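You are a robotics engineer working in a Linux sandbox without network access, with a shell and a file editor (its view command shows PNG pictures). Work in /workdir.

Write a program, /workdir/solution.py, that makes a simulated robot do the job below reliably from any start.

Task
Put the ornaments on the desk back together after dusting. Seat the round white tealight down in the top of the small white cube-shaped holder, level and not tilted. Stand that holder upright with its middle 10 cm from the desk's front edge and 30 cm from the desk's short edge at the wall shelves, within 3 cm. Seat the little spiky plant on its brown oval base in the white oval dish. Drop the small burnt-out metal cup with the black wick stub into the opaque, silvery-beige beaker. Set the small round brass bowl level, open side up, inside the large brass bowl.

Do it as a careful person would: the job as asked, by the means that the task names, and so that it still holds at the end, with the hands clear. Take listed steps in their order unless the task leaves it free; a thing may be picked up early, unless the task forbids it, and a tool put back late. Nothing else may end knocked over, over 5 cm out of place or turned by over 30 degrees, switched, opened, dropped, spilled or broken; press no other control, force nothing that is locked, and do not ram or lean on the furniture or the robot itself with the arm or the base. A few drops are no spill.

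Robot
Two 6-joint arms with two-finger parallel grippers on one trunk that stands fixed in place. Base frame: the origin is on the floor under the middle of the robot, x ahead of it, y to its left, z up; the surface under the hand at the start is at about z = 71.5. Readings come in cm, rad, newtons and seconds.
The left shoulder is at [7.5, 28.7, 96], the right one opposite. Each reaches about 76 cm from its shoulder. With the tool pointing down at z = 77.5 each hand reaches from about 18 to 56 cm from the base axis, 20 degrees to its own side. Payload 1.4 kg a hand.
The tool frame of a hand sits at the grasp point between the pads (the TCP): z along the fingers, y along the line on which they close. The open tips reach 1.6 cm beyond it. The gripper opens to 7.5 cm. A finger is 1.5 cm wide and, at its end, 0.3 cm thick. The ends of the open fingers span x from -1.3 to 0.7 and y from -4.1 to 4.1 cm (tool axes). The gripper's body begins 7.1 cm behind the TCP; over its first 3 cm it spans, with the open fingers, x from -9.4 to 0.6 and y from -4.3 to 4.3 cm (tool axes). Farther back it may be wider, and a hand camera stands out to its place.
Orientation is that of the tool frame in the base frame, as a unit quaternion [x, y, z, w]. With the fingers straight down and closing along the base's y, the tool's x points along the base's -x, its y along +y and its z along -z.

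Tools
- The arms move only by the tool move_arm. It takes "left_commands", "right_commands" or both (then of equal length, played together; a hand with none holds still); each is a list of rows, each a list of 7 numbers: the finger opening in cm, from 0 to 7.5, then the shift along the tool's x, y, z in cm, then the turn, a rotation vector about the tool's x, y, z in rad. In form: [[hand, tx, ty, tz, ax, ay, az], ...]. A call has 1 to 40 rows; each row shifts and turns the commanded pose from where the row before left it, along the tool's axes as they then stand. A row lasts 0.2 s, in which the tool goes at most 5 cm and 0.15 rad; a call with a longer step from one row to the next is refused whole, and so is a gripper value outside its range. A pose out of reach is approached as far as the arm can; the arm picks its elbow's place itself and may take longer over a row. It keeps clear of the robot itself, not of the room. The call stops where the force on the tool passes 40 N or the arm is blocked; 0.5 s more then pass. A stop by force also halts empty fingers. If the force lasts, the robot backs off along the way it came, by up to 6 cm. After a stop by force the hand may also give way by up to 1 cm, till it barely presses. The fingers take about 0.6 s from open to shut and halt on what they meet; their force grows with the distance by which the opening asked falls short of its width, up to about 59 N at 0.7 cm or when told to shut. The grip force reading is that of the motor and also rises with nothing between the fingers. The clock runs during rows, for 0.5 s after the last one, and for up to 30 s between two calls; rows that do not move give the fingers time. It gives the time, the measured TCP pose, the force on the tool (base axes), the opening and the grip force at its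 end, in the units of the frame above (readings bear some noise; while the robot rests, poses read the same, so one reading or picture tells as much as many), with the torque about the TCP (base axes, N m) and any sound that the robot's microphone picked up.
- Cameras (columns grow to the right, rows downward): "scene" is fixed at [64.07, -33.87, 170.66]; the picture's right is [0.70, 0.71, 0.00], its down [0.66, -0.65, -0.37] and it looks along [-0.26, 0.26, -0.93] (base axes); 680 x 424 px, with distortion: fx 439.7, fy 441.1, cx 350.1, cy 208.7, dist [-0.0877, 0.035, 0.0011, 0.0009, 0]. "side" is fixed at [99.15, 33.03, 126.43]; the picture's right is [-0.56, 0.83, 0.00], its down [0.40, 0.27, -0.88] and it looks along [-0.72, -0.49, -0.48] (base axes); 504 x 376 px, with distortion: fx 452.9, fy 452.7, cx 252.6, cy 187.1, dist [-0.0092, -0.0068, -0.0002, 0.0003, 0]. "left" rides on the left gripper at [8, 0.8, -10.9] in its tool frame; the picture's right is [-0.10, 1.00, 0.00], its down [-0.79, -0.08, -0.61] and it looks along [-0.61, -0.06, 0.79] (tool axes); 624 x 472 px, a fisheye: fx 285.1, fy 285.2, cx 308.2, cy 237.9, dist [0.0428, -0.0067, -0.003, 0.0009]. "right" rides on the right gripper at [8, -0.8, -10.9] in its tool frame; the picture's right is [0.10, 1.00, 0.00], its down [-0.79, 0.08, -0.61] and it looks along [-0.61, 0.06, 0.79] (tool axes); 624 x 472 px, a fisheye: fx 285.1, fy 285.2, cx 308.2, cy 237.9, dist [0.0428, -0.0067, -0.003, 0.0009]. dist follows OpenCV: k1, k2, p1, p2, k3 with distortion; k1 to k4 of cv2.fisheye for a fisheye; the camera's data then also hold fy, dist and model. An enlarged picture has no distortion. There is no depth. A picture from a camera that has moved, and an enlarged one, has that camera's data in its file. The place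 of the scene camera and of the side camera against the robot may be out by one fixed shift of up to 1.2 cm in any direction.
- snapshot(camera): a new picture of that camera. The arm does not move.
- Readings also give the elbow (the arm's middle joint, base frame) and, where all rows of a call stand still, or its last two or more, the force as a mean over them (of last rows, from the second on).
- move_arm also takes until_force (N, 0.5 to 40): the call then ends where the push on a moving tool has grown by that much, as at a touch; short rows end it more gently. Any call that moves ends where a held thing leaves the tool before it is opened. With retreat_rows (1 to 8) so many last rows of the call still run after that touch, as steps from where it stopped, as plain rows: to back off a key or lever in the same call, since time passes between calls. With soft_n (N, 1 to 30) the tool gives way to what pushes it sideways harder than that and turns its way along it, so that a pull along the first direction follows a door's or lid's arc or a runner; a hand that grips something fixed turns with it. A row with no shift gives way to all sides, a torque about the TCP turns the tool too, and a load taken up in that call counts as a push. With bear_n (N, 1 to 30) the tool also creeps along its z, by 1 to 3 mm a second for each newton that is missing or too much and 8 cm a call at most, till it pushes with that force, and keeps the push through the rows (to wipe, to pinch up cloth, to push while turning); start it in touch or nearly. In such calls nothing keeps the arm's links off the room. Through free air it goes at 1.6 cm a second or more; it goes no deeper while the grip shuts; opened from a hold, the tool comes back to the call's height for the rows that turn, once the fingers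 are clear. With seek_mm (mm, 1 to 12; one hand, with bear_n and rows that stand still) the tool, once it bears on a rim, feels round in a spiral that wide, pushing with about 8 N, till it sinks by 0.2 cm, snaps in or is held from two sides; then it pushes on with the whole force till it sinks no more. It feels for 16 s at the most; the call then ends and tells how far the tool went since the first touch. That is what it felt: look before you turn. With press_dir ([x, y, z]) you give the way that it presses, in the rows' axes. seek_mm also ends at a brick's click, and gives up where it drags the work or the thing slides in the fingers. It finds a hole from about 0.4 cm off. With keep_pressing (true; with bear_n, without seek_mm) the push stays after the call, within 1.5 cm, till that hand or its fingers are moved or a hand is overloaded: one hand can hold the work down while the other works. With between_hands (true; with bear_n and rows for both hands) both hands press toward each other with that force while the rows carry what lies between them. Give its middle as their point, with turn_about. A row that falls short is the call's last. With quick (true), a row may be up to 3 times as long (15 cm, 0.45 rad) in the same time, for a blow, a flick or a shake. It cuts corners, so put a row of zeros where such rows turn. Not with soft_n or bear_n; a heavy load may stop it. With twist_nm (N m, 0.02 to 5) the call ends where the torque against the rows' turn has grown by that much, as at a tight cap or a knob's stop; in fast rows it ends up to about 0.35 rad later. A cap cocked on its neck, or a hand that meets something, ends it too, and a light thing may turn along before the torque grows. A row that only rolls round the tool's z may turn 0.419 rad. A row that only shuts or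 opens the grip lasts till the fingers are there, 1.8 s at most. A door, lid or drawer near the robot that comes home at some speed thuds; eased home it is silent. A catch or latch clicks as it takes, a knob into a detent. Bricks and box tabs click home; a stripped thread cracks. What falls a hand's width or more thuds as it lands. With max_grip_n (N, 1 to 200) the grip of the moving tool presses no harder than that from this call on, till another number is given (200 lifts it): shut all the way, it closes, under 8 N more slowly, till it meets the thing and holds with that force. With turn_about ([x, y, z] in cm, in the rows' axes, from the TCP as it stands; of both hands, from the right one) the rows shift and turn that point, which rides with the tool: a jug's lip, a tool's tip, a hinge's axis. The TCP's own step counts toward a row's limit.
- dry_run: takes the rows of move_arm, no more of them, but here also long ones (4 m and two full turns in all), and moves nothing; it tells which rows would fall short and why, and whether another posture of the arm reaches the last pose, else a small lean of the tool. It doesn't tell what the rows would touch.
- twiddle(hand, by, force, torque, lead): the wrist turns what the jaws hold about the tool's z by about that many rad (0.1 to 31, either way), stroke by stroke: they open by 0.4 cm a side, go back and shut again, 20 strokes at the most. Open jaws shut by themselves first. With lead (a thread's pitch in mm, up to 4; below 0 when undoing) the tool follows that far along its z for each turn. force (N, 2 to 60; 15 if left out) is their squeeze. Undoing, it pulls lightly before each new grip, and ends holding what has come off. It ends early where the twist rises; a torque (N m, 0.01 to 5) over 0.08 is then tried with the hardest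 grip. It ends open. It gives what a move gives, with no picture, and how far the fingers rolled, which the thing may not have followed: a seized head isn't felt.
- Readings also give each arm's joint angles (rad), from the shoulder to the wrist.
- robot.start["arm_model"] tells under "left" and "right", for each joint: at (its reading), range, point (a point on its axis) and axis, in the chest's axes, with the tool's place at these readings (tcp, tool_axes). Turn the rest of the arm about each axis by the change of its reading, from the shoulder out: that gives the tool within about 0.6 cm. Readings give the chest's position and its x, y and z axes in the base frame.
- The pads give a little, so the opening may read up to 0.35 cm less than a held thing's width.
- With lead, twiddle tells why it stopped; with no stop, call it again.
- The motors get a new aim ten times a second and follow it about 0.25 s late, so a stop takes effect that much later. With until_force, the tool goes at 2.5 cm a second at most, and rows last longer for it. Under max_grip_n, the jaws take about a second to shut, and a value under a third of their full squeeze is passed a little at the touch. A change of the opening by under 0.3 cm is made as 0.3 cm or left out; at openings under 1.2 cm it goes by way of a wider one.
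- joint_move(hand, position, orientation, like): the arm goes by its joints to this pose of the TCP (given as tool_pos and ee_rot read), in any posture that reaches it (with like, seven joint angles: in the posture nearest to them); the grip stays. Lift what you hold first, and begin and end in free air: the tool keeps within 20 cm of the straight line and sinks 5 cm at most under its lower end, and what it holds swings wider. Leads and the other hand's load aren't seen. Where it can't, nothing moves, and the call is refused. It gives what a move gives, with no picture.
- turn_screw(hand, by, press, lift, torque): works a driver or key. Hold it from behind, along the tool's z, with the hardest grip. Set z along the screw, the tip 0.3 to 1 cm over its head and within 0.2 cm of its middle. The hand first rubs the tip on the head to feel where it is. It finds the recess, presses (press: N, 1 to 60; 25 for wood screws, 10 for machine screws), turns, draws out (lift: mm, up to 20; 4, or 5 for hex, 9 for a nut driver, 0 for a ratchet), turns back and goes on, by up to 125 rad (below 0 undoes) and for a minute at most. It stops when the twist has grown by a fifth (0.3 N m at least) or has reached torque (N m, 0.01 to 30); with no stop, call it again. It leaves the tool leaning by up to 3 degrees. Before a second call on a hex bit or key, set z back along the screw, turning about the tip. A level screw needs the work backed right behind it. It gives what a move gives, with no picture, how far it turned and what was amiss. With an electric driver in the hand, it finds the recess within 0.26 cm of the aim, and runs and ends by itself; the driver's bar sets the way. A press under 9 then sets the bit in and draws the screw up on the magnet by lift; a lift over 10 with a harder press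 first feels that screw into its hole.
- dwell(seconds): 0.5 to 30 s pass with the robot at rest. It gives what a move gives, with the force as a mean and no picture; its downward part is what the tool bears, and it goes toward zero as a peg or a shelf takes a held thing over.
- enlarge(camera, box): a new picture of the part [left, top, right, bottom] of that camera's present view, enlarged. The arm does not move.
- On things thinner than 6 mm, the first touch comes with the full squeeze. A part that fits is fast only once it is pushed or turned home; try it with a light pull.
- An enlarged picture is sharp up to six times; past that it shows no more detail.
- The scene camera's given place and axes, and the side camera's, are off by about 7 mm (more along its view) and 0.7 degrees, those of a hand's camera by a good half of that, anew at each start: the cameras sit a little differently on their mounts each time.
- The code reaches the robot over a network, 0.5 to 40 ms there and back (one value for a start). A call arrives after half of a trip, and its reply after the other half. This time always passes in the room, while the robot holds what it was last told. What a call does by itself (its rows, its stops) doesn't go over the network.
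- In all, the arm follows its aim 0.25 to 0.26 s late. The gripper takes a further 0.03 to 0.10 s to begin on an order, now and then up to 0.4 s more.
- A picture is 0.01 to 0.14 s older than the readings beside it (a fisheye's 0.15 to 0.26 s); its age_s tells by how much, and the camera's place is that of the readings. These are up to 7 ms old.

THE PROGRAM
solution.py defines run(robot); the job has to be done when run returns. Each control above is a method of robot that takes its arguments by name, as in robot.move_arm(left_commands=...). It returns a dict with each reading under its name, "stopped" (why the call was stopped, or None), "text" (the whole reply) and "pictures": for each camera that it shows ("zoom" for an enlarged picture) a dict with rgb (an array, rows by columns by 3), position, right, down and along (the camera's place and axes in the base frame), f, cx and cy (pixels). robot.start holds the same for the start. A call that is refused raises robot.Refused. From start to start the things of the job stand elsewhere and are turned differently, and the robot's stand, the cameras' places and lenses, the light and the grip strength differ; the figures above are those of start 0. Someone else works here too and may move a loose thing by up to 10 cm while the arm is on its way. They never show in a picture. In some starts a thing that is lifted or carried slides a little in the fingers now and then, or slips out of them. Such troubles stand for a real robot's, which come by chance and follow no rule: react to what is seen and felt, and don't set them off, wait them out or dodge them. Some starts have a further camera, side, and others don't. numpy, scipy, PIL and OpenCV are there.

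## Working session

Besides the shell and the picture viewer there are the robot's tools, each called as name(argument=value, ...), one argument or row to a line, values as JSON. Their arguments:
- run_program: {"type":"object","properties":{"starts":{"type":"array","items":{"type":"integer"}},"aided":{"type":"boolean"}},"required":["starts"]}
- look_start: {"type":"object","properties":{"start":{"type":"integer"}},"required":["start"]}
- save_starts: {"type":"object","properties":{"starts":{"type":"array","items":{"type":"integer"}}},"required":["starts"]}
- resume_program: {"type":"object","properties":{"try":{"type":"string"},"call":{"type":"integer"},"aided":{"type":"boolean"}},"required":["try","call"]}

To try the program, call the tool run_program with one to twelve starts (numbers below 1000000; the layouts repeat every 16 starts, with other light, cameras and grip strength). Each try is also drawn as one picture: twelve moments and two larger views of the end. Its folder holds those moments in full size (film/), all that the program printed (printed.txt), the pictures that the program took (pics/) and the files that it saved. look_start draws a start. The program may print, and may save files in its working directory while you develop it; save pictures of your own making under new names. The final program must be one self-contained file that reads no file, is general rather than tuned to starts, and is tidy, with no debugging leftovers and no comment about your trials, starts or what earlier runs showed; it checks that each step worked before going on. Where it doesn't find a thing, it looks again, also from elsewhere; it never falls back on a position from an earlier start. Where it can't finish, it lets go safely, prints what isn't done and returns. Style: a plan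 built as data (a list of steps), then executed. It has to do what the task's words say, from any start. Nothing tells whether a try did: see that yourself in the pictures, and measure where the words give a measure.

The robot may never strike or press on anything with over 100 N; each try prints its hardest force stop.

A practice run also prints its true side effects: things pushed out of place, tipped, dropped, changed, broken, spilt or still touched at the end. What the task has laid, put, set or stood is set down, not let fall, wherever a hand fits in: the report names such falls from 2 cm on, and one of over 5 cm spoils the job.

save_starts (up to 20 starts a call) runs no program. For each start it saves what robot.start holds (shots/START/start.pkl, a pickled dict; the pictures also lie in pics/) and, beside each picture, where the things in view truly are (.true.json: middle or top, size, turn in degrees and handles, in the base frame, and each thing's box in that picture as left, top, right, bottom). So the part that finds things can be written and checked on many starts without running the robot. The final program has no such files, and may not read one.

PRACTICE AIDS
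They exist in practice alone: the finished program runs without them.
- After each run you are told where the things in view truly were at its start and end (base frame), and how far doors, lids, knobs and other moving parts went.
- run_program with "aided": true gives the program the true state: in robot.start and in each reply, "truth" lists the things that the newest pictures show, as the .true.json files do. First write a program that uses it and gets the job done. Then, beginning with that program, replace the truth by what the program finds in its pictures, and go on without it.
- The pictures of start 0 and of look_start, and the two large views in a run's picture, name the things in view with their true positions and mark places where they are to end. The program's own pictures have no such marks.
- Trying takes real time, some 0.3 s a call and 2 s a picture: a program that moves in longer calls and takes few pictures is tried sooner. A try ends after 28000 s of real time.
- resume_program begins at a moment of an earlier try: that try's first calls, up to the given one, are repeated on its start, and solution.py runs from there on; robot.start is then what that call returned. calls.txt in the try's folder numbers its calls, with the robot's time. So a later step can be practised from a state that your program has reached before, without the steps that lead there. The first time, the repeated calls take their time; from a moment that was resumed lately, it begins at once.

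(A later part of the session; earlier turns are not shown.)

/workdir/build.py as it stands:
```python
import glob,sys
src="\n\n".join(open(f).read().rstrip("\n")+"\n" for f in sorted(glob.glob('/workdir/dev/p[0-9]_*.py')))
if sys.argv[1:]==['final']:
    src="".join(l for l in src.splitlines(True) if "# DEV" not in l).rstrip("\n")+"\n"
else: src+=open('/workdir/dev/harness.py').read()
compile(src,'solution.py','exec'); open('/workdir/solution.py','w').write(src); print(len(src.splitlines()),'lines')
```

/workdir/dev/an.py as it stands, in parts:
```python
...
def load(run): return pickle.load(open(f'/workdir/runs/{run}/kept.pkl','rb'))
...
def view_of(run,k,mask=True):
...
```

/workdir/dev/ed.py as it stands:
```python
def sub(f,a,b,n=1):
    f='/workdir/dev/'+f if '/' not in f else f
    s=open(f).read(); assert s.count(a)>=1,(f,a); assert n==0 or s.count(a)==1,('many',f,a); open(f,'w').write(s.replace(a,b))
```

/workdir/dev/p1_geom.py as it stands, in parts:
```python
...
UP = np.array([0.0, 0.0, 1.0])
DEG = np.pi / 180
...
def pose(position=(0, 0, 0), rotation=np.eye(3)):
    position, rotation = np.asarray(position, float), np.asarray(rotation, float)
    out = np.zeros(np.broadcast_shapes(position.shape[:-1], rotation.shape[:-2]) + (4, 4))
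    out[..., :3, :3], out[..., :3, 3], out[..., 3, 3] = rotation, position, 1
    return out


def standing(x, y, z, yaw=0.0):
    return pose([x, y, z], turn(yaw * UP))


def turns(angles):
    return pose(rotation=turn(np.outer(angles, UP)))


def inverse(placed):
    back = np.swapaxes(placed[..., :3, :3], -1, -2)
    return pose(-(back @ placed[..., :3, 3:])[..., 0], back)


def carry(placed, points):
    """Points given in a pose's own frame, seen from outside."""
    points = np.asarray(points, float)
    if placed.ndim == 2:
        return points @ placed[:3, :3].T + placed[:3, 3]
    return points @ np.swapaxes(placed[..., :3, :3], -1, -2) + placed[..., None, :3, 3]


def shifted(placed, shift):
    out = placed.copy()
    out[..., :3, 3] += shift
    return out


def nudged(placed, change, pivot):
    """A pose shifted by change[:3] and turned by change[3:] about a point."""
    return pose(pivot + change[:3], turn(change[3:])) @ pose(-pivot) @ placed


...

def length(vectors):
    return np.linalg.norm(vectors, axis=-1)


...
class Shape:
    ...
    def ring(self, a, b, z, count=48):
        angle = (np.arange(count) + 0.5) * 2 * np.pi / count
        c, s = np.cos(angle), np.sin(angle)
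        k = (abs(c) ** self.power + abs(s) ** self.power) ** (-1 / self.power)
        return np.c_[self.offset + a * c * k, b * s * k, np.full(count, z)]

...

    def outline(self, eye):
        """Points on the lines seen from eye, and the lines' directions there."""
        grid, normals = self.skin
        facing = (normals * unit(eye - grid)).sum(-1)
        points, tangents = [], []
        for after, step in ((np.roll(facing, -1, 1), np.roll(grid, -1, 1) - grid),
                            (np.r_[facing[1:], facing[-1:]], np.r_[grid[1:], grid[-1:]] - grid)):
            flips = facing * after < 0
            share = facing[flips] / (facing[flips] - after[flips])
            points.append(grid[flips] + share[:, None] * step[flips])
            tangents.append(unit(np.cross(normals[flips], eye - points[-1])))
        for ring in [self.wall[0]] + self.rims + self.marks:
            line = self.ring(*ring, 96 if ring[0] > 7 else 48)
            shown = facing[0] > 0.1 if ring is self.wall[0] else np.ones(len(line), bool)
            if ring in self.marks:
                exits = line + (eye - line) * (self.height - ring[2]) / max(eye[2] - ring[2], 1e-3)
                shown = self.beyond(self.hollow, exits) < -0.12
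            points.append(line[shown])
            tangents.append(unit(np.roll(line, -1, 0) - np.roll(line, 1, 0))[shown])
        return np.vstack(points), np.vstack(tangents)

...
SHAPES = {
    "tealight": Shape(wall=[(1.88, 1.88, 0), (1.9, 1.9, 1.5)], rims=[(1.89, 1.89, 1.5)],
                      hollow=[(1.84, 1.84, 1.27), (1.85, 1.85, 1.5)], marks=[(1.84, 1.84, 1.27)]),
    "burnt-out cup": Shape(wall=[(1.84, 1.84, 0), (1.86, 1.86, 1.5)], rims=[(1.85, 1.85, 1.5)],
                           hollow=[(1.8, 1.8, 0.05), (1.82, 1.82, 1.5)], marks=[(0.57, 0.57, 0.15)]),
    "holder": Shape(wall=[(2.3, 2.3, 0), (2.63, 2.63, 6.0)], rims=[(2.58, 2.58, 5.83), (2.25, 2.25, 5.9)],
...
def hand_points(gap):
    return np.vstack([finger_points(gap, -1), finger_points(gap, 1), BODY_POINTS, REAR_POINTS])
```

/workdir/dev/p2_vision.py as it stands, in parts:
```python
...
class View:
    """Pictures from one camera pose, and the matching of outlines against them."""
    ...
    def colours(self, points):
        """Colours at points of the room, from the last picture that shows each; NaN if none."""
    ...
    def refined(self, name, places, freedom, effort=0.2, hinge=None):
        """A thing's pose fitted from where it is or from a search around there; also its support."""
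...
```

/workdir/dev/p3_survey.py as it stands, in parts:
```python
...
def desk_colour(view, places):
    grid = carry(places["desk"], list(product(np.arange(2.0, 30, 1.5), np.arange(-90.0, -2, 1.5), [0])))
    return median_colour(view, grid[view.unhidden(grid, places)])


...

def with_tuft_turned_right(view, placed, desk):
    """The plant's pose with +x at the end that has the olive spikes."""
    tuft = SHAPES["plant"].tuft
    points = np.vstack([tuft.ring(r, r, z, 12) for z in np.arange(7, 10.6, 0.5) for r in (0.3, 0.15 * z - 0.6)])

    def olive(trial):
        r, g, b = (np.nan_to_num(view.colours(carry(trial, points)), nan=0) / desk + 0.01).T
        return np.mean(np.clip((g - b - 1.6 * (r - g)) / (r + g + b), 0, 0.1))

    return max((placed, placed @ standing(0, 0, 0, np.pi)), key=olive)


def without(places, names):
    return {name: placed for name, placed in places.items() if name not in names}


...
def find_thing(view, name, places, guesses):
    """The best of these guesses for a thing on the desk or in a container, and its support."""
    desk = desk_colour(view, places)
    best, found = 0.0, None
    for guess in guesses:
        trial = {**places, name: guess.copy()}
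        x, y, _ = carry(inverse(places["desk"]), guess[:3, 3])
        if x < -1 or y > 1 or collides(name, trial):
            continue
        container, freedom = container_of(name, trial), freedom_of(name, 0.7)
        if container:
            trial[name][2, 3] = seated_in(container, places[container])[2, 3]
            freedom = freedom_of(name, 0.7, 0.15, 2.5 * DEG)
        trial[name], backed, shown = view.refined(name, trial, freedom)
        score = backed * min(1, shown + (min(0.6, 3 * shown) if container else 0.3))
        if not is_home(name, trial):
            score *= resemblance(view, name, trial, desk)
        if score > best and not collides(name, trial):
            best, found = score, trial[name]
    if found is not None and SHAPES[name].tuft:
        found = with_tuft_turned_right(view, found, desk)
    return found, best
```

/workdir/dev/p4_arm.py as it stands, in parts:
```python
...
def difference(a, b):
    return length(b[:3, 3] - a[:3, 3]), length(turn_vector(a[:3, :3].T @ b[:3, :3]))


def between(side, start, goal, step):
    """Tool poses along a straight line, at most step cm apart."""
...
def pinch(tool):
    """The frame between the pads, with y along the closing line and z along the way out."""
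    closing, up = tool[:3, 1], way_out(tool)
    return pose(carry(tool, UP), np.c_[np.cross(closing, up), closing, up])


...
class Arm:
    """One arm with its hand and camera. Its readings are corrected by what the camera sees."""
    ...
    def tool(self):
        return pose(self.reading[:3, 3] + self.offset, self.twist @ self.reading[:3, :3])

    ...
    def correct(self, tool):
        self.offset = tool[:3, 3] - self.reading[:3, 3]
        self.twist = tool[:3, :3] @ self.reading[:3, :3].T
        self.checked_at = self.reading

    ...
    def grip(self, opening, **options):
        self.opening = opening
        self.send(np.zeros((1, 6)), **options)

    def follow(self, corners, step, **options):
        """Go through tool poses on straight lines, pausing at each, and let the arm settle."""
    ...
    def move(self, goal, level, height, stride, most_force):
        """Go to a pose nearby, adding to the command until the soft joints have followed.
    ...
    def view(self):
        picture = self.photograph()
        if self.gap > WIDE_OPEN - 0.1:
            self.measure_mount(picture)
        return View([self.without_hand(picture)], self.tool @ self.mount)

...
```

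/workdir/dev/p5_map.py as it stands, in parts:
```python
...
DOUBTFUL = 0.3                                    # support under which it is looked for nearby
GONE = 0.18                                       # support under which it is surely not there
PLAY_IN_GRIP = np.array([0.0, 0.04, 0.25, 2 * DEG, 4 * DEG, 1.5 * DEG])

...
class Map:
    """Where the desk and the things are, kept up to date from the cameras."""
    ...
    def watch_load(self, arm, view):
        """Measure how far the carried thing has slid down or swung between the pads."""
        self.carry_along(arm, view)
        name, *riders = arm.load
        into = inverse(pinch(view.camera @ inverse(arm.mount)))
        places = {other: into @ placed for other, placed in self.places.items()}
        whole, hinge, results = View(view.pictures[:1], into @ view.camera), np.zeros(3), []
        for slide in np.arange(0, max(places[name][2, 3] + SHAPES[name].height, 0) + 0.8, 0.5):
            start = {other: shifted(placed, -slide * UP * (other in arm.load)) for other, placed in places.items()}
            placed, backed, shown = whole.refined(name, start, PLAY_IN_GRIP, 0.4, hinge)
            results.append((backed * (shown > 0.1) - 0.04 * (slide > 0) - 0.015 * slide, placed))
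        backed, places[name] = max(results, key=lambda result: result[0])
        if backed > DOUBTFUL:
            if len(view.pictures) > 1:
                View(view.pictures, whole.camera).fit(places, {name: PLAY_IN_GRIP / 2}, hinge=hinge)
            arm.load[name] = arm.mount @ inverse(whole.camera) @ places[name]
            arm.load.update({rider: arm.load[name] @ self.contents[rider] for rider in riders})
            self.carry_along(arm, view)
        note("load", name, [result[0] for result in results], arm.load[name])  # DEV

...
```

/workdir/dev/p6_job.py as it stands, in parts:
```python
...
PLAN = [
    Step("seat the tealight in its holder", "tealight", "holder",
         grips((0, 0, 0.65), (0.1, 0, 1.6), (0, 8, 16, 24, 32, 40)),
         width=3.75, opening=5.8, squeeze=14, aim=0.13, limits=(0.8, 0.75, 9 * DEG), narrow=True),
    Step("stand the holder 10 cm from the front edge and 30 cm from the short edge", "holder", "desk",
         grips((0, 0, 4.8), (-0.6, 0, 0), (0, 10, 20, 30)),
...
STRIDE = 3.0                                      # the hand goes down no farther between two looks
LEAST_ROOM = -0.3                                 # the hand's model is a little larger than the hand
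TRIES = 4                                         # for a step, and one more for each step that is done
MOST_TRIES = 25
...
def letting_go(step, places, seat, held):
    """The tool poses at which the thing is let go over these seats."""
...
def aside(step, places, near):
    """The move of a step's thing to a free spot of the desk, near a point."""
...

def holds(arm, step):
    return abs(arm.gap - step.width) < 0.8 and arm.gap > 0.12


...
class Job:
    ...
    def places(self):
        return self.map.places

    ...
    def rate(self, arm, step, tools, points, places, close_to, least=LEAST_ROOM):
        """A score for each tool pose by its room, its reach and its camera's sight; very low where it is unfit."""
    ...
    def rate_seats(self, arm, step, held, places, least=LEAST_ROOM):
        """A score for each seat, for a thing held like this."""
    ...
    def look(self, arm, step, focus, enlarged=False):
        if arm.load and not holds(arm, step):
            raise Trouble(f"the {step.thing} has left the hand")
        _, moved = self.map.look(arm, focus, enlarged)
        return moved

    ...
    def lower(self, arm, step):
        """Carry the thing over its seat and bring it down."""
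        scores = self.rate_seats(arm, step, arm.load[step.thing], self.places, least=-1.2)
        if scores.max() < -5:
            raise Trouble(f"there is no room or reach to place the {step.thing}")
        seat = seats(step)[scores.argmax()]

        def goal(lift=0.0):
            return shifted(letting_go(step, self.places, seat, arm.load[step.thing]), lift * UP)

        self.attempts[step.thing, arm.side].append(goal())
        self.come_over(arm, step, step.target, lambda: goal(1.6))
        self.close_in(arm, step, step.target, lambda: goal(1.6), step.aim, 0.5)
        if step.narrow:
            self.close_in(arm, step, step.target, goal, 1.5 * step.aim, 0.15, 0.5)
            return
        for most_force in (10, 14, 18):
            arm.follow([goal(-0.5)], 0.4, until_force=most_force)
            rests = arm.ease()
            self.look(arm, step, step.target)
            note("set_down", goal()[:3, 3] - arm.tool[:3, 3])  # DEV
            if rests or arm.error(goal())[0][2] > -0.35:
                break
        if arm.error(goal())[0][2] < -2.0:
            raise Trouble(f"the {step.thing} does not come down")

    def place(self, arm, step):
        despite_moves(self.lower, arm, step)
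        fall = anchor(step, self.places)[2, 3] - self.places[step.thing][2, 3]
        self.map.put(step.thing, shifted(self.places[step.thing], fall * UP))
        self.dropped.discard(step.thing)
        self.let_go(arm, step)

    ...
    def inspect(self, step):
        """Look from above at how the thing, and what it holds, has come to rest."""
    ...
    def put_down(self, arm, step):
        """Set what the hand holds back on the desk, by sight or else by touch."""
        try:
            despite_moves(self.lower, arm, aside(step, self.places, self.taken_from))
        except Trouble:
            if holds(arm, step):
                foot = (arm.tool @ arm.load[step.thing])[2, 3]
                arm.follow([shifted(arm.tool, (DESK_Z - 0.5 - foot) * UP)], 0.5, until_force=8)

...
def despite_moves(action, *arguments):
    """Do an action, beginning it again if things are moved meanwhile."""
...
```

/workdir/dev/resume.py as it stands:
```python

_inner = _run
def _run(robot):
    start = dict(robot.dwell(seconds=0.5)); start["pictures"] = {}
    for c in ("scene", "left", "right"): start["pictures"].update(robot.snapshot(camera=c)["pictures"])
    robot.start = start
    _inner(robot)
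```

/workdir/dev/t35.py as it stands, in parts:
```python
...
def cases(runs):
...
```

```bash
cd /workdir && cat > dev/t44.py <<'E'
from an import *
from t35 import cases
def olive_share(view, placed, desk):
    tuft = SHAPES["plant"].tuft
    points = np.vstack([tuft.ring(r, r, z, 12) for z in np.arange(7, 10.6, 0.5) for r in (0.3, 0.15 * z - 0.6)])
    r, g, b = (np.nan_to_num(view.colours(carry(placed, points)), nan=0) / desk + 0.01).T
    return np.mean(np.clip((g - b - 1.6 * (r - g)) / (r + g + b), 0, 0.1))*10
for run,k,held,tilt in list(cases(sys.argv[2:]))[::int(sys.argv[1])]:
    v=view_of(run,k); a=k['arm']; tool=a['tool']; desk=desk_colour(v,k['places']); into=inverse(pinch(tool)); P={n:into@p for n,p in k['places'].items()}; P['plant']=into@tool@held
    w=View(v.pictures[:1],into@v.camera); out=[]; ol=[]; est=[]
    for sw in range(-15,76,15):
        S={**P,'plant':P['plant']@nudged(np.eye(4),np.r_[0,0,0,0,sw*DEG,0],np.array([0,0,4.3]))}
        p,b,s=w.refined('plant',S,np.array([.3,.04,.5,2*DEG,5*DEG,1.5*DEG]),0.4,np.zeros(3)); out.append(b); ol.append(olive_share(w,p,desk)); est.append(-np.arcsin(p[2,0])/DEG)
    i=np.argmax(np.array(out)+0.5*np.array(ol))
    print(run,k['n'],abs(tilt),'F180' if held[0,0]>0 else 'F0',np.array(out),np.array(ol),round(est[i]),flush=True)
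E
python dev/t44.py 2 018_start82 018_start83 018_start84 020_start84 018_start80 018_start81 018_start85 018_start86 017_start74 2>&1 | tail -50
```

```text
018_start82 127 1 F180 [0.42 0.5  0.48 0.38 0.48 0.38 0.24] [0.51 0.63 0.67 0.32 0.13 0.1  0.11] 2
018_start82 132 54 F180 [0.31 0.32 0.29 0.5  0.29 0.62 0.24] [0.04 0.04 0.04 0.47 0.51 0.55 0.53] 55
018_start82 138 46 F180 [0.38 0.37 0.37 0.19 0.47 0.51 0.37] [0.04 0.04 0.03 0.46 0.56 0.53 0.54] 54
018_start83 143 1 F180 [0.45 0.43 0.47 0.45 0.35 0.41 0.1 ] [0.37 0.55 0.58 0.34 0.13 0.23 0.26] 0
018_start83 148 2 F180 [0.48 0.46 0.47 0.46 0.38 0.42 0.21] [0.35 0.49 0.51 0.24 0.2  0.2  0.18] 2
018_start83 152 1 F180 [0.34 0.35 0.32 0.39 0.47 0.22 0.02] [0.38 0.52 0.33 0.26 0.23 0.18 0.23] 0
018_start84 144 46 F0 [0.4  0.44 0.46 0.56 0.62 0.28 0.29] [0.03 0.03 0.06 0.12 0.12 0.07 0.04] 40
018_start84 149 46 F0 [0.39 0.38 0.52 0.65 0.66 0.5  0.3 ] [0.03 0.03 0.07 0.06 0.06 0.02 0.02] 39
018_start84 153 45 F0 [0.22 0.27 0.3  0.39 0.4  0.3  0.13] [0.03 0.03 0.06 0.08 0.04 0.02 0.01] 30
018_start84 158 45 F0 [0.16 0.22 0.31 0.26 0.31 0.26 0.15] [0.02 0.03 0.04 0.04 0.03 0.01 0.02] 23
020_start84 30 38 F0 [0.44 0.5  0.61 0.79 0.76 0.75 0.3 ] [0.07 0.05 0.15 0.09 0.08 0.08 0.  ] 36
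020_start84 34 38 F0 [0.34 0.36 0.56 0.61 0.6  0.61 0.22] [0.07 0.07 0.11 0.11 0.08 0.07 0.  ] 28
020_start84 39 30 F0 [0.22 0.2  0.2  0.43 0.43 0.08 0.1 ] [0.06 0.06 0.1  0.13 0.1  0.03 0.  ] 21
020_start84 43 28 F0 [0.2  0.24 0.22 0.38 0.36 0.06 0.11] [0.01 0.01 0.02 0.03 0.03 0.   0.  ] 20
018_start80 124 1 F180 [0.53 0.5  0.46 0.43 0.38 0.47 0.22] [0.49 0.57 0.49 0.29 0.06 0.06 0.02] -3
018_start80 129 1 F180 [0.48 0.48 0.48 0.35 0.39 0.5  0.19] [0.48 0.54 0.42 0.22 0.07 0.06 0.03] 0
018_start80 133 1 F180 [0.36 0.38 0.37 0.38 0.28 0.19 0.14] [0.52 0.55 0.44 0.22 0.19 0.05 0.05] 0
018_start81 158 1 F180 [0.46 0.51 0.46 0.4  0.46 0.48 0.14] [0.42 0.53 0.51 0.26 0.08 0.05 0.09] -5
018_start81 163 1 F180 [0.4  0.36 0.37 0.34 0.39 0.36 0.14] [0.42 0.55 0.48 0.29 0.16 0.09 0.12] -2
018_start81 167 0 F180 [0.37 0.35 0.35 0.28 0.28 0.36 0.13] [0.46 0.57 0.49 0.3  0.15 0.1  0.09] -1
018_start85 109 1 F180 [0.36 0.38 0.34 0.24 0.27 0.31 0.15] [0.47 0.51 0.5  0.21 0.04 0.02 0.  ] -2
018_start85 114 3 F180 [0.33 0.32 0.25 0.34 0.24 0.25 0.13] [0.51 0.55 0.44 0.14 0.04 0.02 0.02] 0
018_start85 118 4 F180 [0.33 0.35 0.31 0.29 0.29 0.27 0.15] [0.53 0.54 0.57 0.22 0.2  0.03 0.02] 1
018_start86 136 1 F180 [0.47 0.5  0.5  0.38 0.42 0.37 0.23] [0.48 0.56 0.55 0.13 0.07 0.08 0.05] -2
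018_start86 141 1 F180 [0.47 0.42 0.44 0.33 0.32 0.32 0.16] [0.5  0.61 0.57 0.24 0.08 0.07 0.04] -1
018_start86 145 1 F180 [0.38 0.4  0.36 0.3  0.27 0.15 0.13] [0.5  0.58 0.62 0.28 0.09 0.06 0.09] -1
017_start74 119 1 F180 [0.45 0.43 0.44 0.47 0.3  0.31 0.13] [0.46 0.5  0.48 0.15 0.05 0.04 0.01] 5
017_start74 124 0 F180 [0.54 0.48 0.49 0.37 0.32 0.34 0.16] [0.46 0.49 0.49 0.15 0.04 0.   0.  ] -5
017_start74 129 1 F180 [0.49 0.43 0.43 0.33 0.36 0.36 0.14] [0.52 0.54 0.53 0.17 0.04 0.05 0.02] -3
```

```bash
cd /workdir && python - <<'E'
import sys; sys.path.insert(0,'/workdir/dev')
from ed import sub
sub('p1_geom.py','''    def outline(self, eye):
        """Points on the lines seen from eye''','''    def swung(self, angle):
        """The body turned about its widest place, its +x end down."""
        return nudged(np.eye(4), np.array([0, 0, 0, 0, angle, 0]), UP * max(self.wall)[2])

    def outline(self, eye):
        """Points on the lines seen from eye''')
sub('p1_geom.py','''def length(vectors):''','''def swing_of(placed):
    return -np.arcsin(placed[2, 0])


def length(vectors):''')
sub('p3_survey.py','''def with_tuft_turned_right(view, placed, desk):
    """The plant's pose with +x at the end that has the olive spikes."""
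    tuft = SHAPES["plant"].tuft
    points = np.vstack([tuft.ring(r, r, z, 12) for z in np.arange(7, 10.6, 0.5) for r in (0.3, 0.15 * z - 0.6)])

    def olive(trial):
        r, g, b = (np.nan_to_num(view.colours(carry(trial, points)), nan=0) / desk + 0.01).T
        return np.mean(np.clip((g - b - 1.6 * (r - g)) / (r + g + b), 0, 0.1))

    return max((placed, placed @ standing(0, 0, 0, np.pi)), key=olive)
''','''def tuft_shown(view, name, placed, desk):
    """How olive the picture is where a thing's tuft of spikes should be, from 0 to 1."""
    tuft = SHAPES[name].tuft
    if tuft is None:
        return 0.0
    points = np.vstack([tuft.ring(r, r, z, 12) for z in np.arange(7, 10.6, 0.5) for r in (0.3, 0.15 * z - 0.6)])
    r, g, b = np.nan_to_num(view.colours(carry(placed, points)) / desk).T + 0.01
    return np.mean(np.clip(10 * (g - b - 1.6 * (r - g)) / (r + g + b), 0, 1))
''')
sub('p3_survey.py','''        found = with_tuft_turned_right(view, found, desk)''','''        found = max(found @ turns([0, np.pi]), key=lambda placed: tuft_shown(view, name, placed, desk))''')
sub('p5_map.py','''        for slide in np.arange(0, max(places[name][2, 3] + SHAPES[name].height, 0) + 0.8, 0.5):
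            start = {other: shifted(placed, -slide * UP * (other in arm.load)) for other, placed in places.items()}
            placed, backed, shown = whole.refined(name, start, PLAY_IN_GRIP, 0.4, hinge)
            results.append((backed * (shown > 0.1) - 0.04 * (slide > 0) - 0.015 * slide, placed))
        backed, places[name] = max(results, key=lambda result: result[0])
        if backed > DOUBTFUL:
''','''        shape, desk = SHAPES[name], desk_colour(view, self.places)
        slips = list(product(np.arange(0, max(places[name][2, 3] + shape.height, 0) + 0.8, 0.5), [0]))
        slips += product((0, 0.7), SWINGS if shape.tuft else ())
        for slide, swing in slips:
            start = {other: shifted(placed, -slide * UP * (other in arm.load)) for other, placed in places.items()}
            start[name] = start[name] @ shape.swung(swing)
            placed, backed, shown = whole.refined(name, start, PLAY_IN_GRIP, 0.4, hinge)
            backed = backed * (shown > 0.1) - 0.04 * (slide > 0) - 0.015 * slide - 0.08 * (swing != 0)
            results.append((backed + tuft_shown(whole, name, placed, desk), backed, placed))
        _, backed, places[name] = max(results, key=lambda result: result[0])
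        if backed > DOUBTFUL:
''')
sub('p5_map.py','''PLAY_IN_GRIP =''','''SWINGS = np.array([-40, -20, 15, 30, 45, 60]) * DEG     # by which a lopsided thing may turn between the pads
PLAY_IN_GRIP =''')
E
cat > dev/t45.py <<'E'
from an import *
class R: pass
r=R(); r.start=pickle.load(open('shots/0/start.pkl','rb')); LAST=[]
def note(*a): LAST[:]=a[2]
import an,common; common.note=note; Map.watch_load.__globals__['note']=note
for d in [d for b in sys.argv[1:] for d in sorted(glob.glob(f'runs/{b}*'))]:
    run=os.path.basename(d)
    if not os.path.exists(d+'/kept.pkl'): continue
    K=load(run); held=None; out=[]; t0=time.time()
    for i,k in enumerate(K):
        a=k['arm']
        if not(a and 'plant' in a['load']): held=None; continue
        if held is None: held=inverse(K[i-1]['arm']['tool'])@K[i-1]['places']['plant']; fam='F180' if held[0,0]>0 else 'F0'
        m=Map(r); m.places=dict(k['places']); arm=Arm.__new__(Arm); arm.mount=a['mount']; arm.load={'plant':held}
        m.watch_load(arm,view_of(run,k)); held=arm.load['plant']; t=[x for x in k['truth'] if x['name']=='air plant']
        n=len(LAST)-12
        out.append(f"{t[0]['tilt'] if t else '?'}>{swing_of(m.places['plant'])/DEG:.0f}({max(LAST[n:])-max(LAST[:n]):+.2f})")
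    if out: print(run,fam,' '.join(out),round((time.time()-t0)/len(out),1),flush=True)
E
python dev/t45.py 018 020 017 2>&1 | tail -40
```

```text
018_start76 F0 2>5(-0.04) 3>13(+0.01) 4>12(-0.18) 4>10(-0.10) 4>10(-0.12) 6>9(-0.04) 0.5
018_start78 F180 1>-2(-0.18) 1>-1(-0.25) 2>-1(-0.21) 2>1(-0.18) 2>1(-0.21) 1>-0(-0.19) 0.4
018_start79 F0 2>4(-0.10) 4>1(-0.08) 5>1(-0.06) 5>0(-0.15) 5>0(-0.10) 5>0(-0.12) 4>-0(-0.04) 0.4
018_start80 F180 1>-2(-0.16) 2>0(-0.12) 1>0(-0.20) 1>1(-0.13) 1>1(-0.33) 0>0(-0.30) 0.4
018_start81 F180 1>-1(-0.27) 3>-1(-0.11) 1>-1(-0.21) 0>0(-0.27) 0>1(-0.17) 0>1(-0.17) 0.4
018_start82 F180 1>2(-0.14) 55>55(+0.60) 54>55(-0.08) 53>54(-0.09) 46>47(-0.04) 46>47(-0.06) 0.4
018_start83 F180 1>-2(-0.12) 2>2(-0.15) 2>2(-0.25) 1>1(-0.15) 1>2(-0.30) 1>1(-0.14) 0.4
018_start84 F0 46>37(+0.20) 47>37(-0.01) 46>38(-0.03) 46>39(-0.11) 45>39(-0.10) 45>37(-0.10) 45>36(-0.06) 0.4
018_start85 F180 1>-2(-0.13) 2>-0(-0.34) 3>-1(-0.17) 3>0(-0.12) 4>1(-0.13) 3>-0(-0.26) 0.4
018_start86 F180 1>-1(-0.28) 1>-0(-0.17) 1>-0(-0.19) 1>0(-0.17) 1>1(-0.21) 0>-0(-0.16) 0.4
018_start87 F180 1>1(-0.22) 1>0(-0.22) 1>1(-0.15) 1>2(-0.19) 1>3(-0.16) 0>2(-0.27) 0.4
020_start84 F0 45>42(+0.13) 38>35(-0.09) 38>35(-0.06) 38>34(-0.09) 36>32(-0.07) 30>27(-0.11) 28>25(-0.08) 28>25(-0.08) 27>23(-0.09) 0.4
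017_start54 F180 1>-1(-0.17) 1>1(-0.18) 1>0(-0.16) 0>1(-0.08) 0>1(-0.16) 1>-0(-0.15) 0.4
017_start64 F180 1>-1(-0.16) 1>1(-0.15) 1>1(-0.16) 2>-0(-0.25) 2>-0(-0.28) 7>-5(-0.28) 6>-3(-0.27) 0.4
017_start65 F180 1>-2(-0.19) 4>-0(-0.22) 3>-1(-0.26) 2>-0(-0.25) 2>1(-0.25) 0.4
017_start66 F180 1>-3(-0.19) 4>1(-0.14) 4>1(-0.12) 3>-0(-0.32) 3>0(-0.20) 2>1(-0.13) 0.4
017_start67 F180 1>-3(-0.12) 2>1(-0.17) 2>0(-0.18) 2>0(-0.16) 1>0(-0.16) 2>-0(-0.18) 0.4
017_start68 F0 2>5(-0.06) 4>2(-0.04) 4>1(-0.06) 4>1(-0.07) 4>1(-0.07) 5>1(-0.08) 0.4
017_start69 F180 1>-1(-0.17) 2>0(-0.15) 1>-0(-0.14) 1>1(-0.19) 1>1(-0.21) 1>1(-0.18) 1>1(-0.15) 0.4
017_start71 F180 1>-2(-0.16) 2>-0(-0.23) 1>-0(-0.17) 1>1(-0.19) 1>1(-0.30) 1>1(-0.25) 0.4
017_start72 F0 2>4(-0.08) 2>2(-0.03) 3>4(-0.03) 3>4(-0.08) 3>3(-0.08) 3>3(-0.00) 0.5
017_start73 F180 1>0(-0.17) 2>0(-0.25) 3>1(-0.22) 3>2(-0.13) 2>0(-0.16) 0.4
017_start74 F180 1>-1(-0.16) 2>2(-0.15) 0>1(-0.25) 1>2(-0.20) 1>1(-0.20) 1>0(-0.18) 0.5
017_start75 F180 1>2(-0.21) 2>0(-0.25) 3>-0(-0.24) 2>-0(-0.21) 6>-3(-0.26) 6>-3(-0.24) 6>-3(-0.35) 0.4
```

```bash
cd /workdir && python - <<'E'
import sys; sys.path.insert(0,'/workdir/dev')
from ed import sub
sub('p5_map.py','''[-40, -20, 15, 30, 45, 60]''','''[-40, -20, 20, 35, 50, 65]''')
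sub('p5_map.py','''- 0.08 * (swing != 0)''','''- 0.1 * (swing != 0)''')
sub('p6_job.py','''def holds(arm, step):''','''def footing(arm, name):
    """The frame, in the tool's, that comes to rest on the seat: the load's own, unless it has swung on end."""
    shape, swing = SHAPES[name], swing_of(arm.tool @ arm.load[name])
    if shape.tuft is None or abs(swing) < 10 * DEG:
        return arm.load[name]
    lowest = carry(shape.swung(swing), shape.points)[:, 2].min()
    return arm.load[name] @ shape.swung(-swing) @ pose(lowest * UP)


def holds(arm, step):''')
sub('p6_job.py','''        scores = self.rate_seats(arm, step, arm.load[step.thing], self.places, least=-1.2)''','''        scores = self.rate_seats(arm, step, footing(arm, step.thing), self.places, least=-1.2)''')
sub('p6_job.py','''letting_go(step, self.places, seat, arm.load[step.thing]), lift * UP)''','''letting_go(step, self.places, seat, footing(arm, step.thing)), lift * UP)''')
sub('p6_job.py','''    def place(self, arm, step):
        despite_moves(self.lower, arm, step)
''','''    def turn_upright(self, arm, step):
        """Grip anew a thing that stands on end between the fingers, and turn it back."""
        placed, start = self.places[step.thing], arm.tool
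        grasp = min(placed @ step.grips, key=lambda tool: np.dot(difference(start, tool), (0.02, 1)))
        way, others = between(arm.side, start, grasp, 1.0), without(self.places, arm.load)
        fit = self.rate(arm, step, way, hand_points(step.width + 0.7), others, [step.target]) > -50
        if not fit.any():
            return
        arm.grip(step.width + 0.7)
        arm.move(way[fit][-1], 0.25, 0.25, STRIDE, 15)
        arm.grip(0, max_grip_n=step.squeeze)
        arm.load[step.thing] = inverse(arm.tool) @ placed
        arm.follow([shifted(tool, 1.5 * UP) for tool in (arm.tool, start)], 0.6)

    def set_down(self, arm, step):
        despite_moves(self.lower, arm, step)
        for _ in range(3):
            if SHAPES[step.thing].tuft and abs(swing_of(self.places[step.thing])) > RIGHTS_ITSELF:
                self.turn_upright(arm, step)
                despite_moves(self.lower, arm, step)

    def place(self, arm, step):
        self.set_down(arm, step)
''')
sub('p6_job.py','''            despite_moves(self.lower, arm, aside(step, self.places, self.taken_from))''','''            self.set_down(arm, aside(step, self.places, self.taken_from))''')
sub('p6_job.py','''TRIES = 4 ''','''RIGHTS_ITSELF = 18 * DEG                          # tilted no more than this, the plant settles on its foot
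TRIES = 4 ''')
E
cat dev/x2.py; cat > dev/x3.py <<'E'

def _run(robot):
    job = Job(robot); k = [k for k in pickle.load(open(KEPT, "rb")) if k["n"] == CALL][0]
    step = PLAN[2]; job.step = step; m = job.map; m.places = dict(k["places"]); m.last_seen = dict(m.places)
    m.contents = {"tealight": inverse(m.places["holder"]) @ m.places["tealight"]}
    a = k["arm"]; arm = [x for x in job.arms if x.side == a["side"]][0]
    arm.mount = a["mount"]; arm.seen_mounts = [(0.8, a["mount"])]; arm.correct(a["tool"]); arm.load = dict(a["load"]); arm.opening = 0
    job.taken_from = m.places["plant"][:3, 3]
    job.look(arm, step, None)
    job.place(arm, step); job.inspect(step)
E
python dev/t45.py 009 010 013 014 2>&1 | grep F0
```

```text
_watch = Map.watch_load
def _watch2(self, arm, view):
    _watch(self, arm, view); name = next(iter(arm.load))
    t = [t for t in _STATE["truth"] if t["name"] == {"plant": "air plant", "small bowl": "small metal bowl"}[name]][0]
    print(f"[{_STATE['t']:.0f}s tilt {t['tilt']} top-c {t['foot_top_z'][1] - t['centre'][2]:.1f} hang {arm.tool[2,3]-t['centre'][2]:.1f} gap {arm.gap}]", end=" ")
Map.watch_load = _watch2
def _run(robot):
    job = Job(robot); job.park(); job.map.survey()
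    step = STEP
    arm = job.take(step); print("held", inverse(arm.load[step.thing])[:3, 3]); arm.follow([shifted(arm.tool, 4 * UP)], 1); job.look(arm, step, None)
009_start15 F0 1>2(-0.12) 4>0(-0.09) 4>-0(-0.17) 3>0(-0.02) 0.5
009_start8 F0 2>6(-0.09) 4>17(+0.04) 4>16(-0.10) 4>16(-0.10) 0.5
010_start20 F0 1>5(-0.07) 4>1(-0.09) 4>-0(-0.10) 4>-0(-0.07) 4>-0(-0.08) 0.5
010_start28 F0 2>3(-0.07) 3>2(-0.03) 3>4(-0.09) 3>4(-0.09) 3>4(-0.13) 0.5
010_start40 F0 2>5(-0.09) 3>3(-0.13) 6>1(-0.05) 7>-0(-0.06) 0.5
013_start40 F0 2>6(-0.13) 4>2(-0.13) 5>0(-0.14) 5>-0(-0.09) 5>-1(-0.07) 5>-0(-0.11) 0.5
014_start47 F0 2>3(-0.13) 4>1(-0.18) 5>1(-0.15) 5>-0(-0.15) 5>-0(-0.07) 5>-0(-0.04) 0.4
014_start52 F0 1>4(-0.13) 2>1(-0.06) 3>1(-0.07) 3>1(-0.09) 3>1(-0.10) 4>-0(-0.06) 0.4
014_start56 F0 2>8(-0.11) 3>4(-0.07) 5>2(-0.08) 6>1(-0.09) 6>1(-0.11) 4>1(-0.02) 0.5
```

```bash
cd /workdir && cat > dev/mk3.sh <<'E'
python build.py >/dev/null; cat dev/x3.py dev/resume.py >> solution.py; echo "KEPT, CALL = '/workdir/runs/$1/kept.pkl', $2" >> solution.py
E
bash dev/mk3.sh 018_start82 130; tail -3 solution.py
```

```text
    robot.start = start
    _inner(robot)
KEPT, CALL = '/workdir/runs/018_start82/kept.pkl', 130
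```

resume_program(
  try="018_start82",
  call=130,
  aided=true,
)

```text
start 82: the program ran to its end; ended at 281 s after 37 calls; force stops 0; side effects: none; picture: runs/027_start82/film.png
truly, at the start (base frame, cm): tealight middle [42.0, -10.5, 72.3], turned 64.0 degrees; tealight holder top [39.6, -3.7, 75.3], turned 178.0 degrees; tealight holder middle [39.6, -3.7, 74.5], turned 178.0 degrees; desk top [71.5, -35.0, 71.5], turned -90.0 degrees; air plant middle [33.4, 30.6, 77.2], turned 90.0 degrees; white dish top [51.3, 12.9, 72.1], turned 92.0 degrees; spent tealight middle [35.6, -12.5, 72.3], turned -100.0 degrees; candle glass middle [54.1, -3.8, 76.2], turned 7.0 degrees; small metal bowl middle [36.5, -33.0, 74.2], turned 6.0 degrees; metal bowl top [58.0, -24.0, 71.9], turned -90.0 degrees; oval dish middle [51.3, 12.9, 74.3], turned 92.0 degrees; large metal bowl middle [58.0, -24.0, 75.2], turned -90.0 degrees
truly, at the end (base frame, cm): tealight middle [39.3, 9.4, 76.1], turned 76.0 degrees; tealight holder top [39.4, 9.4, 75.3], turned -90.0 degrees; tealight holder middle [39.4, 9.4, 74.5], turned -90.0 degrees; desk top [71.5, -35.0, 71.5], turned -90.0 degrees; air plant middle [51.3, 13.6, 77.8], turned -86.0 degrees; spent tealight middle [35.6, -12.5, 72.3], turned -100.0 degrees; candle glass middle [54.1, -3.8, 76.2], turned 7.0 degrees; small metal bowl middle [36.5, -33.0, 74.2], turned 6.0 degrees; metal bowl top [58.0, -24.0, 71.9], turned -90.0 degrees; oval dish middle [51.3, 12.9, 74.3], turned 92.0 degrees; massage ball middle [66.0, 7.0, 75.2], turned -90.0 degrees; dumbbell middle [69.0, 20.0, 74.1], turned 5.0 degrees; ball tray middle [66.0, 3.0, 73.0], turned -90.0 degrees; dumbbell middle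 [68.0, 30.0, 74.1], turned -6.0 degrees; massage ball middle [66.0, -1.0, 75.2], turned -90.0 degrees; resistance tube grip middle [74.8, 9.6, 72.8], turned -90.0 degrees
truly, parts that move: timer dial turns from 0 (shut) to 270 (open) degrees: 0 at the start, 0 to 0 on the way, 0 at the end
```

```bash
cd /workdir && cut -c1-170 runs/027_start82/log.txt | grep -v -e drift -e locate; python - <<'E'
import sys; sys.path.insert(0,'/workdir/dev')
from an import *
for k in load('027_start82'): print(k['n'],[t['tilt'] for t in k['truth'] or [] if t['name']=='air plant'],end=' ')
E
bash dev/mk3.sh 018_start84 144
```

```text
#5 225s load plant [0.40 0.29 0.27 0.25 0.26 0.12 0.12 0.08 0.15 0.11 0.13 0.25 0.46 0.85 0.71 0.01 0.06 0.25 0.57 0.86 0.89] [-4.18  0.3   3.31] yaw 22 tilt 116.9
   m6 l n=9 g=0.0 d=[ 1.32  0.12 -0.9 ] pos=[51.28, 12.28, 85.89] F=[5.0, -1.0, -1.2] gap=5.54 gf=27.8   
#7 229s load plant [1.25 1.18 1.19 1.18 0.97 0.90 0.87 0.84 0.81 0.78 0.33 1.01 1.09 0.48 0.38 0.18 0.53 1.08 1.01 0.47 0.48 0.39] [-4.32  0.62  3.78] yaw 19 tilt 114.8
   m8 l n=7 g=0.0 d=[-0.51  0.61  2.9 ] pos=[51.4, 12.37, 83.91] F=[-3.0, 0.7, 0.4] gap=5.54 gf=27.5   
#9 232s load plant [1.26 1.21 1.19 1.03 0.92 0.89 0.81 0.77 0.75 0.63 1.08 1.10 0.69 0.57 0.54 0.69 1.06 1.05 0.67 0.43 0.56] [-4.31  0.67  3.79] yaw 18 tilt 114.9
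   m10 l n=7 g=0.0 d=[-0.55  0.82  2.84] pos=[51.41, 12.56, 81.08] F=[-0.1, -0.7, 1.6] gap=5.54 gf=27.7   
#11 235s load plant [1.13 1.09 1.09 0.96 0.86 0.84 0.76 0.71 0.66 0.56 1.00 0.99 0.60 0.51 0.28 0.58 0.96 0.76 0.55 0.48 0.30] [-4.31  0.69  3.8 ] yaw 17 tilt 115.0
#11 235s close_in 13 [-0.17  0.08 -0.17] 1.40
   m12 l n=9 g=0.0 d=[-0.3   0.57  2.17] pos=[51.61, 12.1, 79.73] F=[-4.3, 0.3, 2.8] gap=5.54 gf=27.2   
#13 239s load plant [1.09 1.04 1.04 0.87 0.88 0.78 0.73 0.69 0.63 0.63 0.97 0.96 0.70 0.47 0.22 0.64 0.90 0.80 0.51 0.41 0.40] [-4.17  0.65  3.98] yaw 15 tilt 117.7
#13 239s set_down [-0.3   0.73 -0.49]
   m14 l n=7 g=0.0 d=[-0.8   0.6   0.77] pos=[51.68, 12.21, 79.3] F=[-3.3, -1.2, 3.2] gap=5.54 gf=27.5   
#15 242s load plant [1.05 1.00 0.99 0.88 0.81 0.80 0.69 0.64 0.67 0.74 0.96 0.91 0.74 0.49 0.50 0.57 0.92 0.87 0.58 0.45 0.58] [-4.07  0.63  4.07] yaw 14 tilt 119.5
#15 242s set_down [-0.35  0.73 -0.24]
   m16 l n=1 g=6.4 d=[0. 0. 0.] pos=[51.05, 13.11, 78.0] F=[0.1, -0.6, 0.5] gap=6.35 gf=0.2   
   m17 l n=13 g=6.4 d=[ 0.91 -0.71 -0.  ] pos=[51.41, 12.62, 77.77] F=[-5.9, 4.6, 0.5] gap=6.35 gf=0.0   
   m18 l n=4 g=6.4 d=[ 0.41 -0.3  -0.33] pos=[51.69, 12.11, 77.87] F=[-6.3, 3.8, 1.8] gap=6.35 gf=0.0   
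   m19 l n=1 g=0.0 d=[0. 0. 0.] pos=[51.83, 12.07, 77.87] F=[5.1, -3.3, 2.7] gap=5.51 gf=25.3   
   m20 l n=25 g=0.0 d=[-0.97 -0.11 -2.73] pos=[51.35, 12.11, 79.63] F=[5.2, -1.7, -1.7] gap=5.51 gf=23.9   
   m21 l n=6 g=0.0 d=[ 0.71 -0.8  -4.37] pos=[51.04, 12.19, 83.74] F=[-1.0, -1.1, -2.7] gap=5.51 gf=25.0   
   m22 l n=9 g=0.0 d=[-0.64 -0.54 -1.65] pos=[51.64, 12.94, 86.72] F=[-4.6, 1.4, -0.5] gap=5.5 gf=24.5   
#23 260s load plant [0.80 0.70 0.70 0.61 0.60 0.65 0.63 0.54 0.53 0.25 0.49 0.55 0.42 0.43 0.47 0.22 0.30 0.47 0.39 0.51 0.56] [-1.64  0.01  4.46] yaw 1 tilt 155.9
   m24 l n=7 g=0.0 d=[-0.48  0.41  2.93] pos=[51.6, 12.93, 83.93] F=[-2.7, 1.2, 0.4] gap=5.5 gf=25.0   
#25 263s load plant [0.80 0.71 0.71 0.62 0.67 0.70 0.62 0.64 0.53 0.32 0.50 0.62 0.45 0.47 0.49 0.21 0.39 0.48 0.47 0.56 0.44] [-1.64  0.01  4.46] yaw 1 tilt 155.9
   m26 l n=7 g=0.0 d=[-0.46  0.31  2.95] pos=[51.49, 12.95, 81.06] F=[-0.8, -1.0, 0.5] gap=5.44 gf=28.2   
#27 266s load plant [0.71 0.67 0.69 0.60 0.60 0.64 0.53 0.54 0.52 0.22 0.64 0.57 0.41 0.48 0.52 0.15 0.30 0.50 0.50 0.57 0.62] [-1.64  0.01  4.46] yaw 1 tilt 155.9
   m28 l n=6 g=0.0 d=[-0.29  0.25  2.15] pos=[51.36, 12.98, 78.87] F=[-0.5, -0.8, 1.3] gap=5.44 gf=27.9   
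#29 269s load plant [0.74 0.71 0.68 0.58 0.61 0.62 0.53 0.55 0.54 0.26 0.32 0.49 0.40 0.46 0.47 0.10 0.31 0.40 0.46 0.46 0.53] [-1.64  0.01  4.46] yaw 1 tilt 155.9
#29 269s close_in 13 [-0.05 -0.12 -0.  ] 0.76
   m30 l n=9 g=0.0 d=[-0.23  0.09  2.09] pos=[51.38, 12.9, 76.82] F=[-0.6, 0.7, 1.2] gap=5.44 gf=28.3   
#31 272s load plant [0.57 0.58 0.60 0.60 0.59 0.57 0.60 0.53 0.62 0.22 0.32 0.41 0.48 0.48 0.54 0.12 0.31 0.40 0.40 0.45 0.46] [-1.64  0.01  4.46] yaw 1 tilt 155.9
#31 272s set_down [-0.05 -0.15  0.41]
   m32 l n=1 g=6.9 d=[0. 0. 0.] pos=[51.38, 12.95, 76.77] F=[-2.3, -0.2, 1.4] gap=6.94 gf=0.0   
   m33 l n=13 g=6.9 d=[  1.98  -0.29 -11.32] pos=[50.8, 12.94, 86.71] F=[-0.1, -0.1, -1.7] gap=6.94 gf=0.2   
   m34 l n=1 g=7.5 d=[0. 0. 0.] pos=[50.93, 12.89, 87.13] F=[-1.2, 0.2, -0.8] gap=7.5 gf=0.1   
   m35 l n=9 g=7.5 d=[-3.17 -1.   -3.54] pos=[52.02, 16.48, 89.76] F=[0.5, 0.2, -2.4] gap=7.5 gf=0.1   
#37 280s find_near plant 0.62 [51.05 14.63 72.45] yaw -86 tilt 0.4
#37 280s inspect [1.03 0.35 0.01]
#37 280s real 205.51 cpu 12.64
5 [55] 7 [54] 9 [54] 11 [54] 13 [49] 15 [46] 23 [16] 25 [15] 27 [15] 29 [15] 31 [15] 36 [0] 37 [0] 
```

resume_program(
  try="018_start84",
  call=144,
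  aided=true,
)

```text
start 84: the program ran to its end; ended at 261 s after 22 calls; force stops 0; side effects: none; picture: runs/028_start84/film.png
truly, at the start (base frame, cm): tealight middle [53.2, 9.7, 72.3], turned 179.0 degrees; tealight holder top [40.4, 4.1, 75.3], turned -3.0 degrees; tealight holder middle [40.4, 4.1, 74.5], turned -3.0 degrees; desk top [71.5, -30.0, 71.5], turned -90.0 degrees; air plant middle [35.2, 28.4, 77.2], turned -17.0 degrees; white dish top [49.6, 29.4, 72.1], turned -98.0 degrees; spent tealight middle [37.9, -3.2, 72.3], turned -2.0 degrees; candle glass middle [50.5, -1.0, 76.2], turned -87.0 degrees; small metal bowl middle [35.6, -18.6, 74.2], turned -175.0 degrees; metal bowl top [57.8, -18.1, 71.9], turned 178.0 degrees; oval dish middle [49.6, 29.4, 74.3], turned -98.0 degrees; large metal bowl middle [57.8, -18.1, 75.2], turned 178.0 degrees; massage ball middle [66.0, 12.0, 75.2], turned -90.0 degrees
truly, at the end (base frame, cm): tealight middle [38.6, 15.2, 76.1], turned 144.0 degrees; tealight holder top [38.8, 15.3, 75.3], turned 0.0 degrees; tealight holder middle [38.8, 15.3, 74.5], turned 0.0 degrees; desk top [71.5, -30.0, 71.5], turned -90.0 degrees; air plant middle [49.7, 29.6, 77.8], turned 78.0 degrees; spent tealight middle [37.9, -3.2, 72.3], turned -2.0 degrees; candle glass middle [50.5, -1.0, 76.2], turned -87.0 degrees; small metal bowl middle [35.6, -18.6, 74.2], turned -175.0 degrees; metal bowl top [57.8, -18.1, 71.9], turned 178.0 degrees; oval dish middle [49.6, 29.4, 74.3], turned -97.0 degrees; dumbbell middle [68.0, 35.0, 74.1], turned -6.0 degrees; dumbbell middle [69.0, 25.0, 74.1], turned 5.0 degrees; massage ball middle [66.0, 12.0, 75.2], turned -90.0 degrees; ball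 tray middle [66.0, 8.0, 73.0], turned -90.0 degrees; resistance tube grip middle [74.8, 14.6, 72.8], turned -90.0 degrees; timer dial middle [40.4, -71.6, 75.9], turned to 0.0 degrees (shut 0.0, open 270.0)
truly, parts that move: timer dial turns from 0 (shut) to 270 (open) degrees: 0 at the start, 0 to 0 on the way, 0 at the end; start key slides from 0 (shut) to 2 (open) mm: -0 at the start, -0 to -0 on the way, -0 at the end
```

```bash
cd /workdir && cut -c1-170 runs/028_start84/log.txt | grep -v -e drift -e locate; python - <<'E'
import sys; sys.path.insert(0,'/workdir/dev')
from an import *
for k in load('028_start84'): print(k['n'],[t['tilt'] for t in k['truth'] or [] if t['name']=='air plant'],end=' ')
E
```

```text
#5 229s load plant [0.81 0.77 0.71 0.75 0.42 0.23 0.12 0.16 0.07 0.05 0.46 0.50 0.72 0.48 0.23 0.30 0.50 0.47 0.70 0.65 0.32 0.27] [1.77 0.06 4.06] yaw 176 tilt 145.6
   m6 l n=7 g=0.0 d=[-2.91 -0.04 -5.24] pos=[34.29, 28.88, 83.53] F=[-1.1, -1.9, -3.0] gap=5.54 gf=25.3   
   m7 l n=24 g=0.0 d=[-10.49  -6.9    5.84] pos=[49.88, 28.05, 84.4] F=[-3.6, 1.0, 0.2] gap=5.54 gf=25.3   
#8 238s load plant [0.78 0.68 0.71 0.28 0.28 0.27 0.24 0.21 0.14 0.42 0.59 0.72 0.64 0.16 0.28 0.39 0.47 0.64 0.55 0.15 0.19] [1.8  0.06 4.03] yaw 176 tilt 145.0
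   m9 l n=7 g=0.0 d=[0.89 0.59 3.02] pos=[49.59, 28.8, 81.63] F=[-2.3, 0.0, 0.8] gap=5.54 gf=25.7   
#10 241s load plant [0.75 0.71 0.61 0.28 0.20 0.19 0.18 0.16 0.09 0.42 0.57 0.65 0.51 0.14 0.29 0.37 0.33 0.65 0.45 0.14 0.26] [1.84 0.07 4.02] yaw 176 tilt 144.4
   m11 l n=7 g=0.0 d=[1.36 0.18 2.72] pos=[49.55, 29.03, 78.77] F=[-0.5, -0.5, 0.8] gap=5.54 gf=25.2   
#12 244s load plant [0.52 0.48 0.38 0.20 0.15 0.15 0.08 0.11 0.04 0.22 0.31 0.37 0.27 0.11 0.12 0.18 0.30 0.35 0.26 -0.01 0.12] [1.84 0.07 4.02] yaw 176 tilt 144.3
   m13 l n=5 g=0.0 d=[0.44 0.08 1.15] pos=[49.42, 29.25, 77.58] F=[-1.0, -0.7, 1.3] gap=5.54 gf=25.9   
#14 247s load plant [0.40 0.35 0.29 0.16 0.13 0.10 0.10 0.06 0.05 0.14 0.23 0.29 0.18 0.01 0.08 0.11 0.19 0.21 0.16 -0.05 0.03] [1.84 0.07 4.02] yaw 176 tilt 144.3
#14 247s close_in 13 [ 0.12 -0.01 -0.02] 0.37
   m15 l n=9 g=0.0 d=[ 1.21 -0.09  1.74] pos=[49.48, 29.29, 75.99] F=[-1.8, 0.0, 2.7] gap=5.54 gf=24.7   
#16 250s load plant [0.30 0.24 0.21 0.16 0.10 0.07 0.07 0.05 0.03 0.08 0.19 0.19 0.14 -0.02 0.01 -0.02 0.14 0.15 0.08 -0.07 -0.04] [1.84 0.07 4.02] yaw 176 tilt 144.3
#16 250s set_down [ 0.06 -0.09 -0.07]
   m17 l n=1 g=6.9 d=[0. 0. 0.] pos=[49.68, 29.26, 75.75] F=[-0.7, -0.6, 2.1] gap=6.93 gf=0.0   
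   m18 l n=14 g=6.9 d=[ -7.84  -0.15 -10.99] pos=[49.96, 29.93, 87.64] F=[-0.7, -0.6, -2.6] gap=6.93 gf=0.0   
   m19 l n=1 g=7.5 d=[0. 0. 0.] pos=[50.01, 29.93, 87.83] F=[2.2, -1.2, -0.9] gap=7.49 gf=0.1   
   m20 l n=16 g=7.5 d=[-4.86  0.05 -0.73] pos=[50.5, 34.37, 90.5] F=[-4.7, -2.8, -0.4] gap=7.49 gf=0.0   
#22 260s find_near plant 0.61 [48.88 30.47 72.38] yaw 80 tilt 2.8
#22 260s inspect [0.16 0.28 0.05]
#22 260s real 87.10 cpu 7.53
5 [1] 8 [4] 10 [4] 12 [4] 14 [4] 16 [4] 21 [0] 22 [0] 
```

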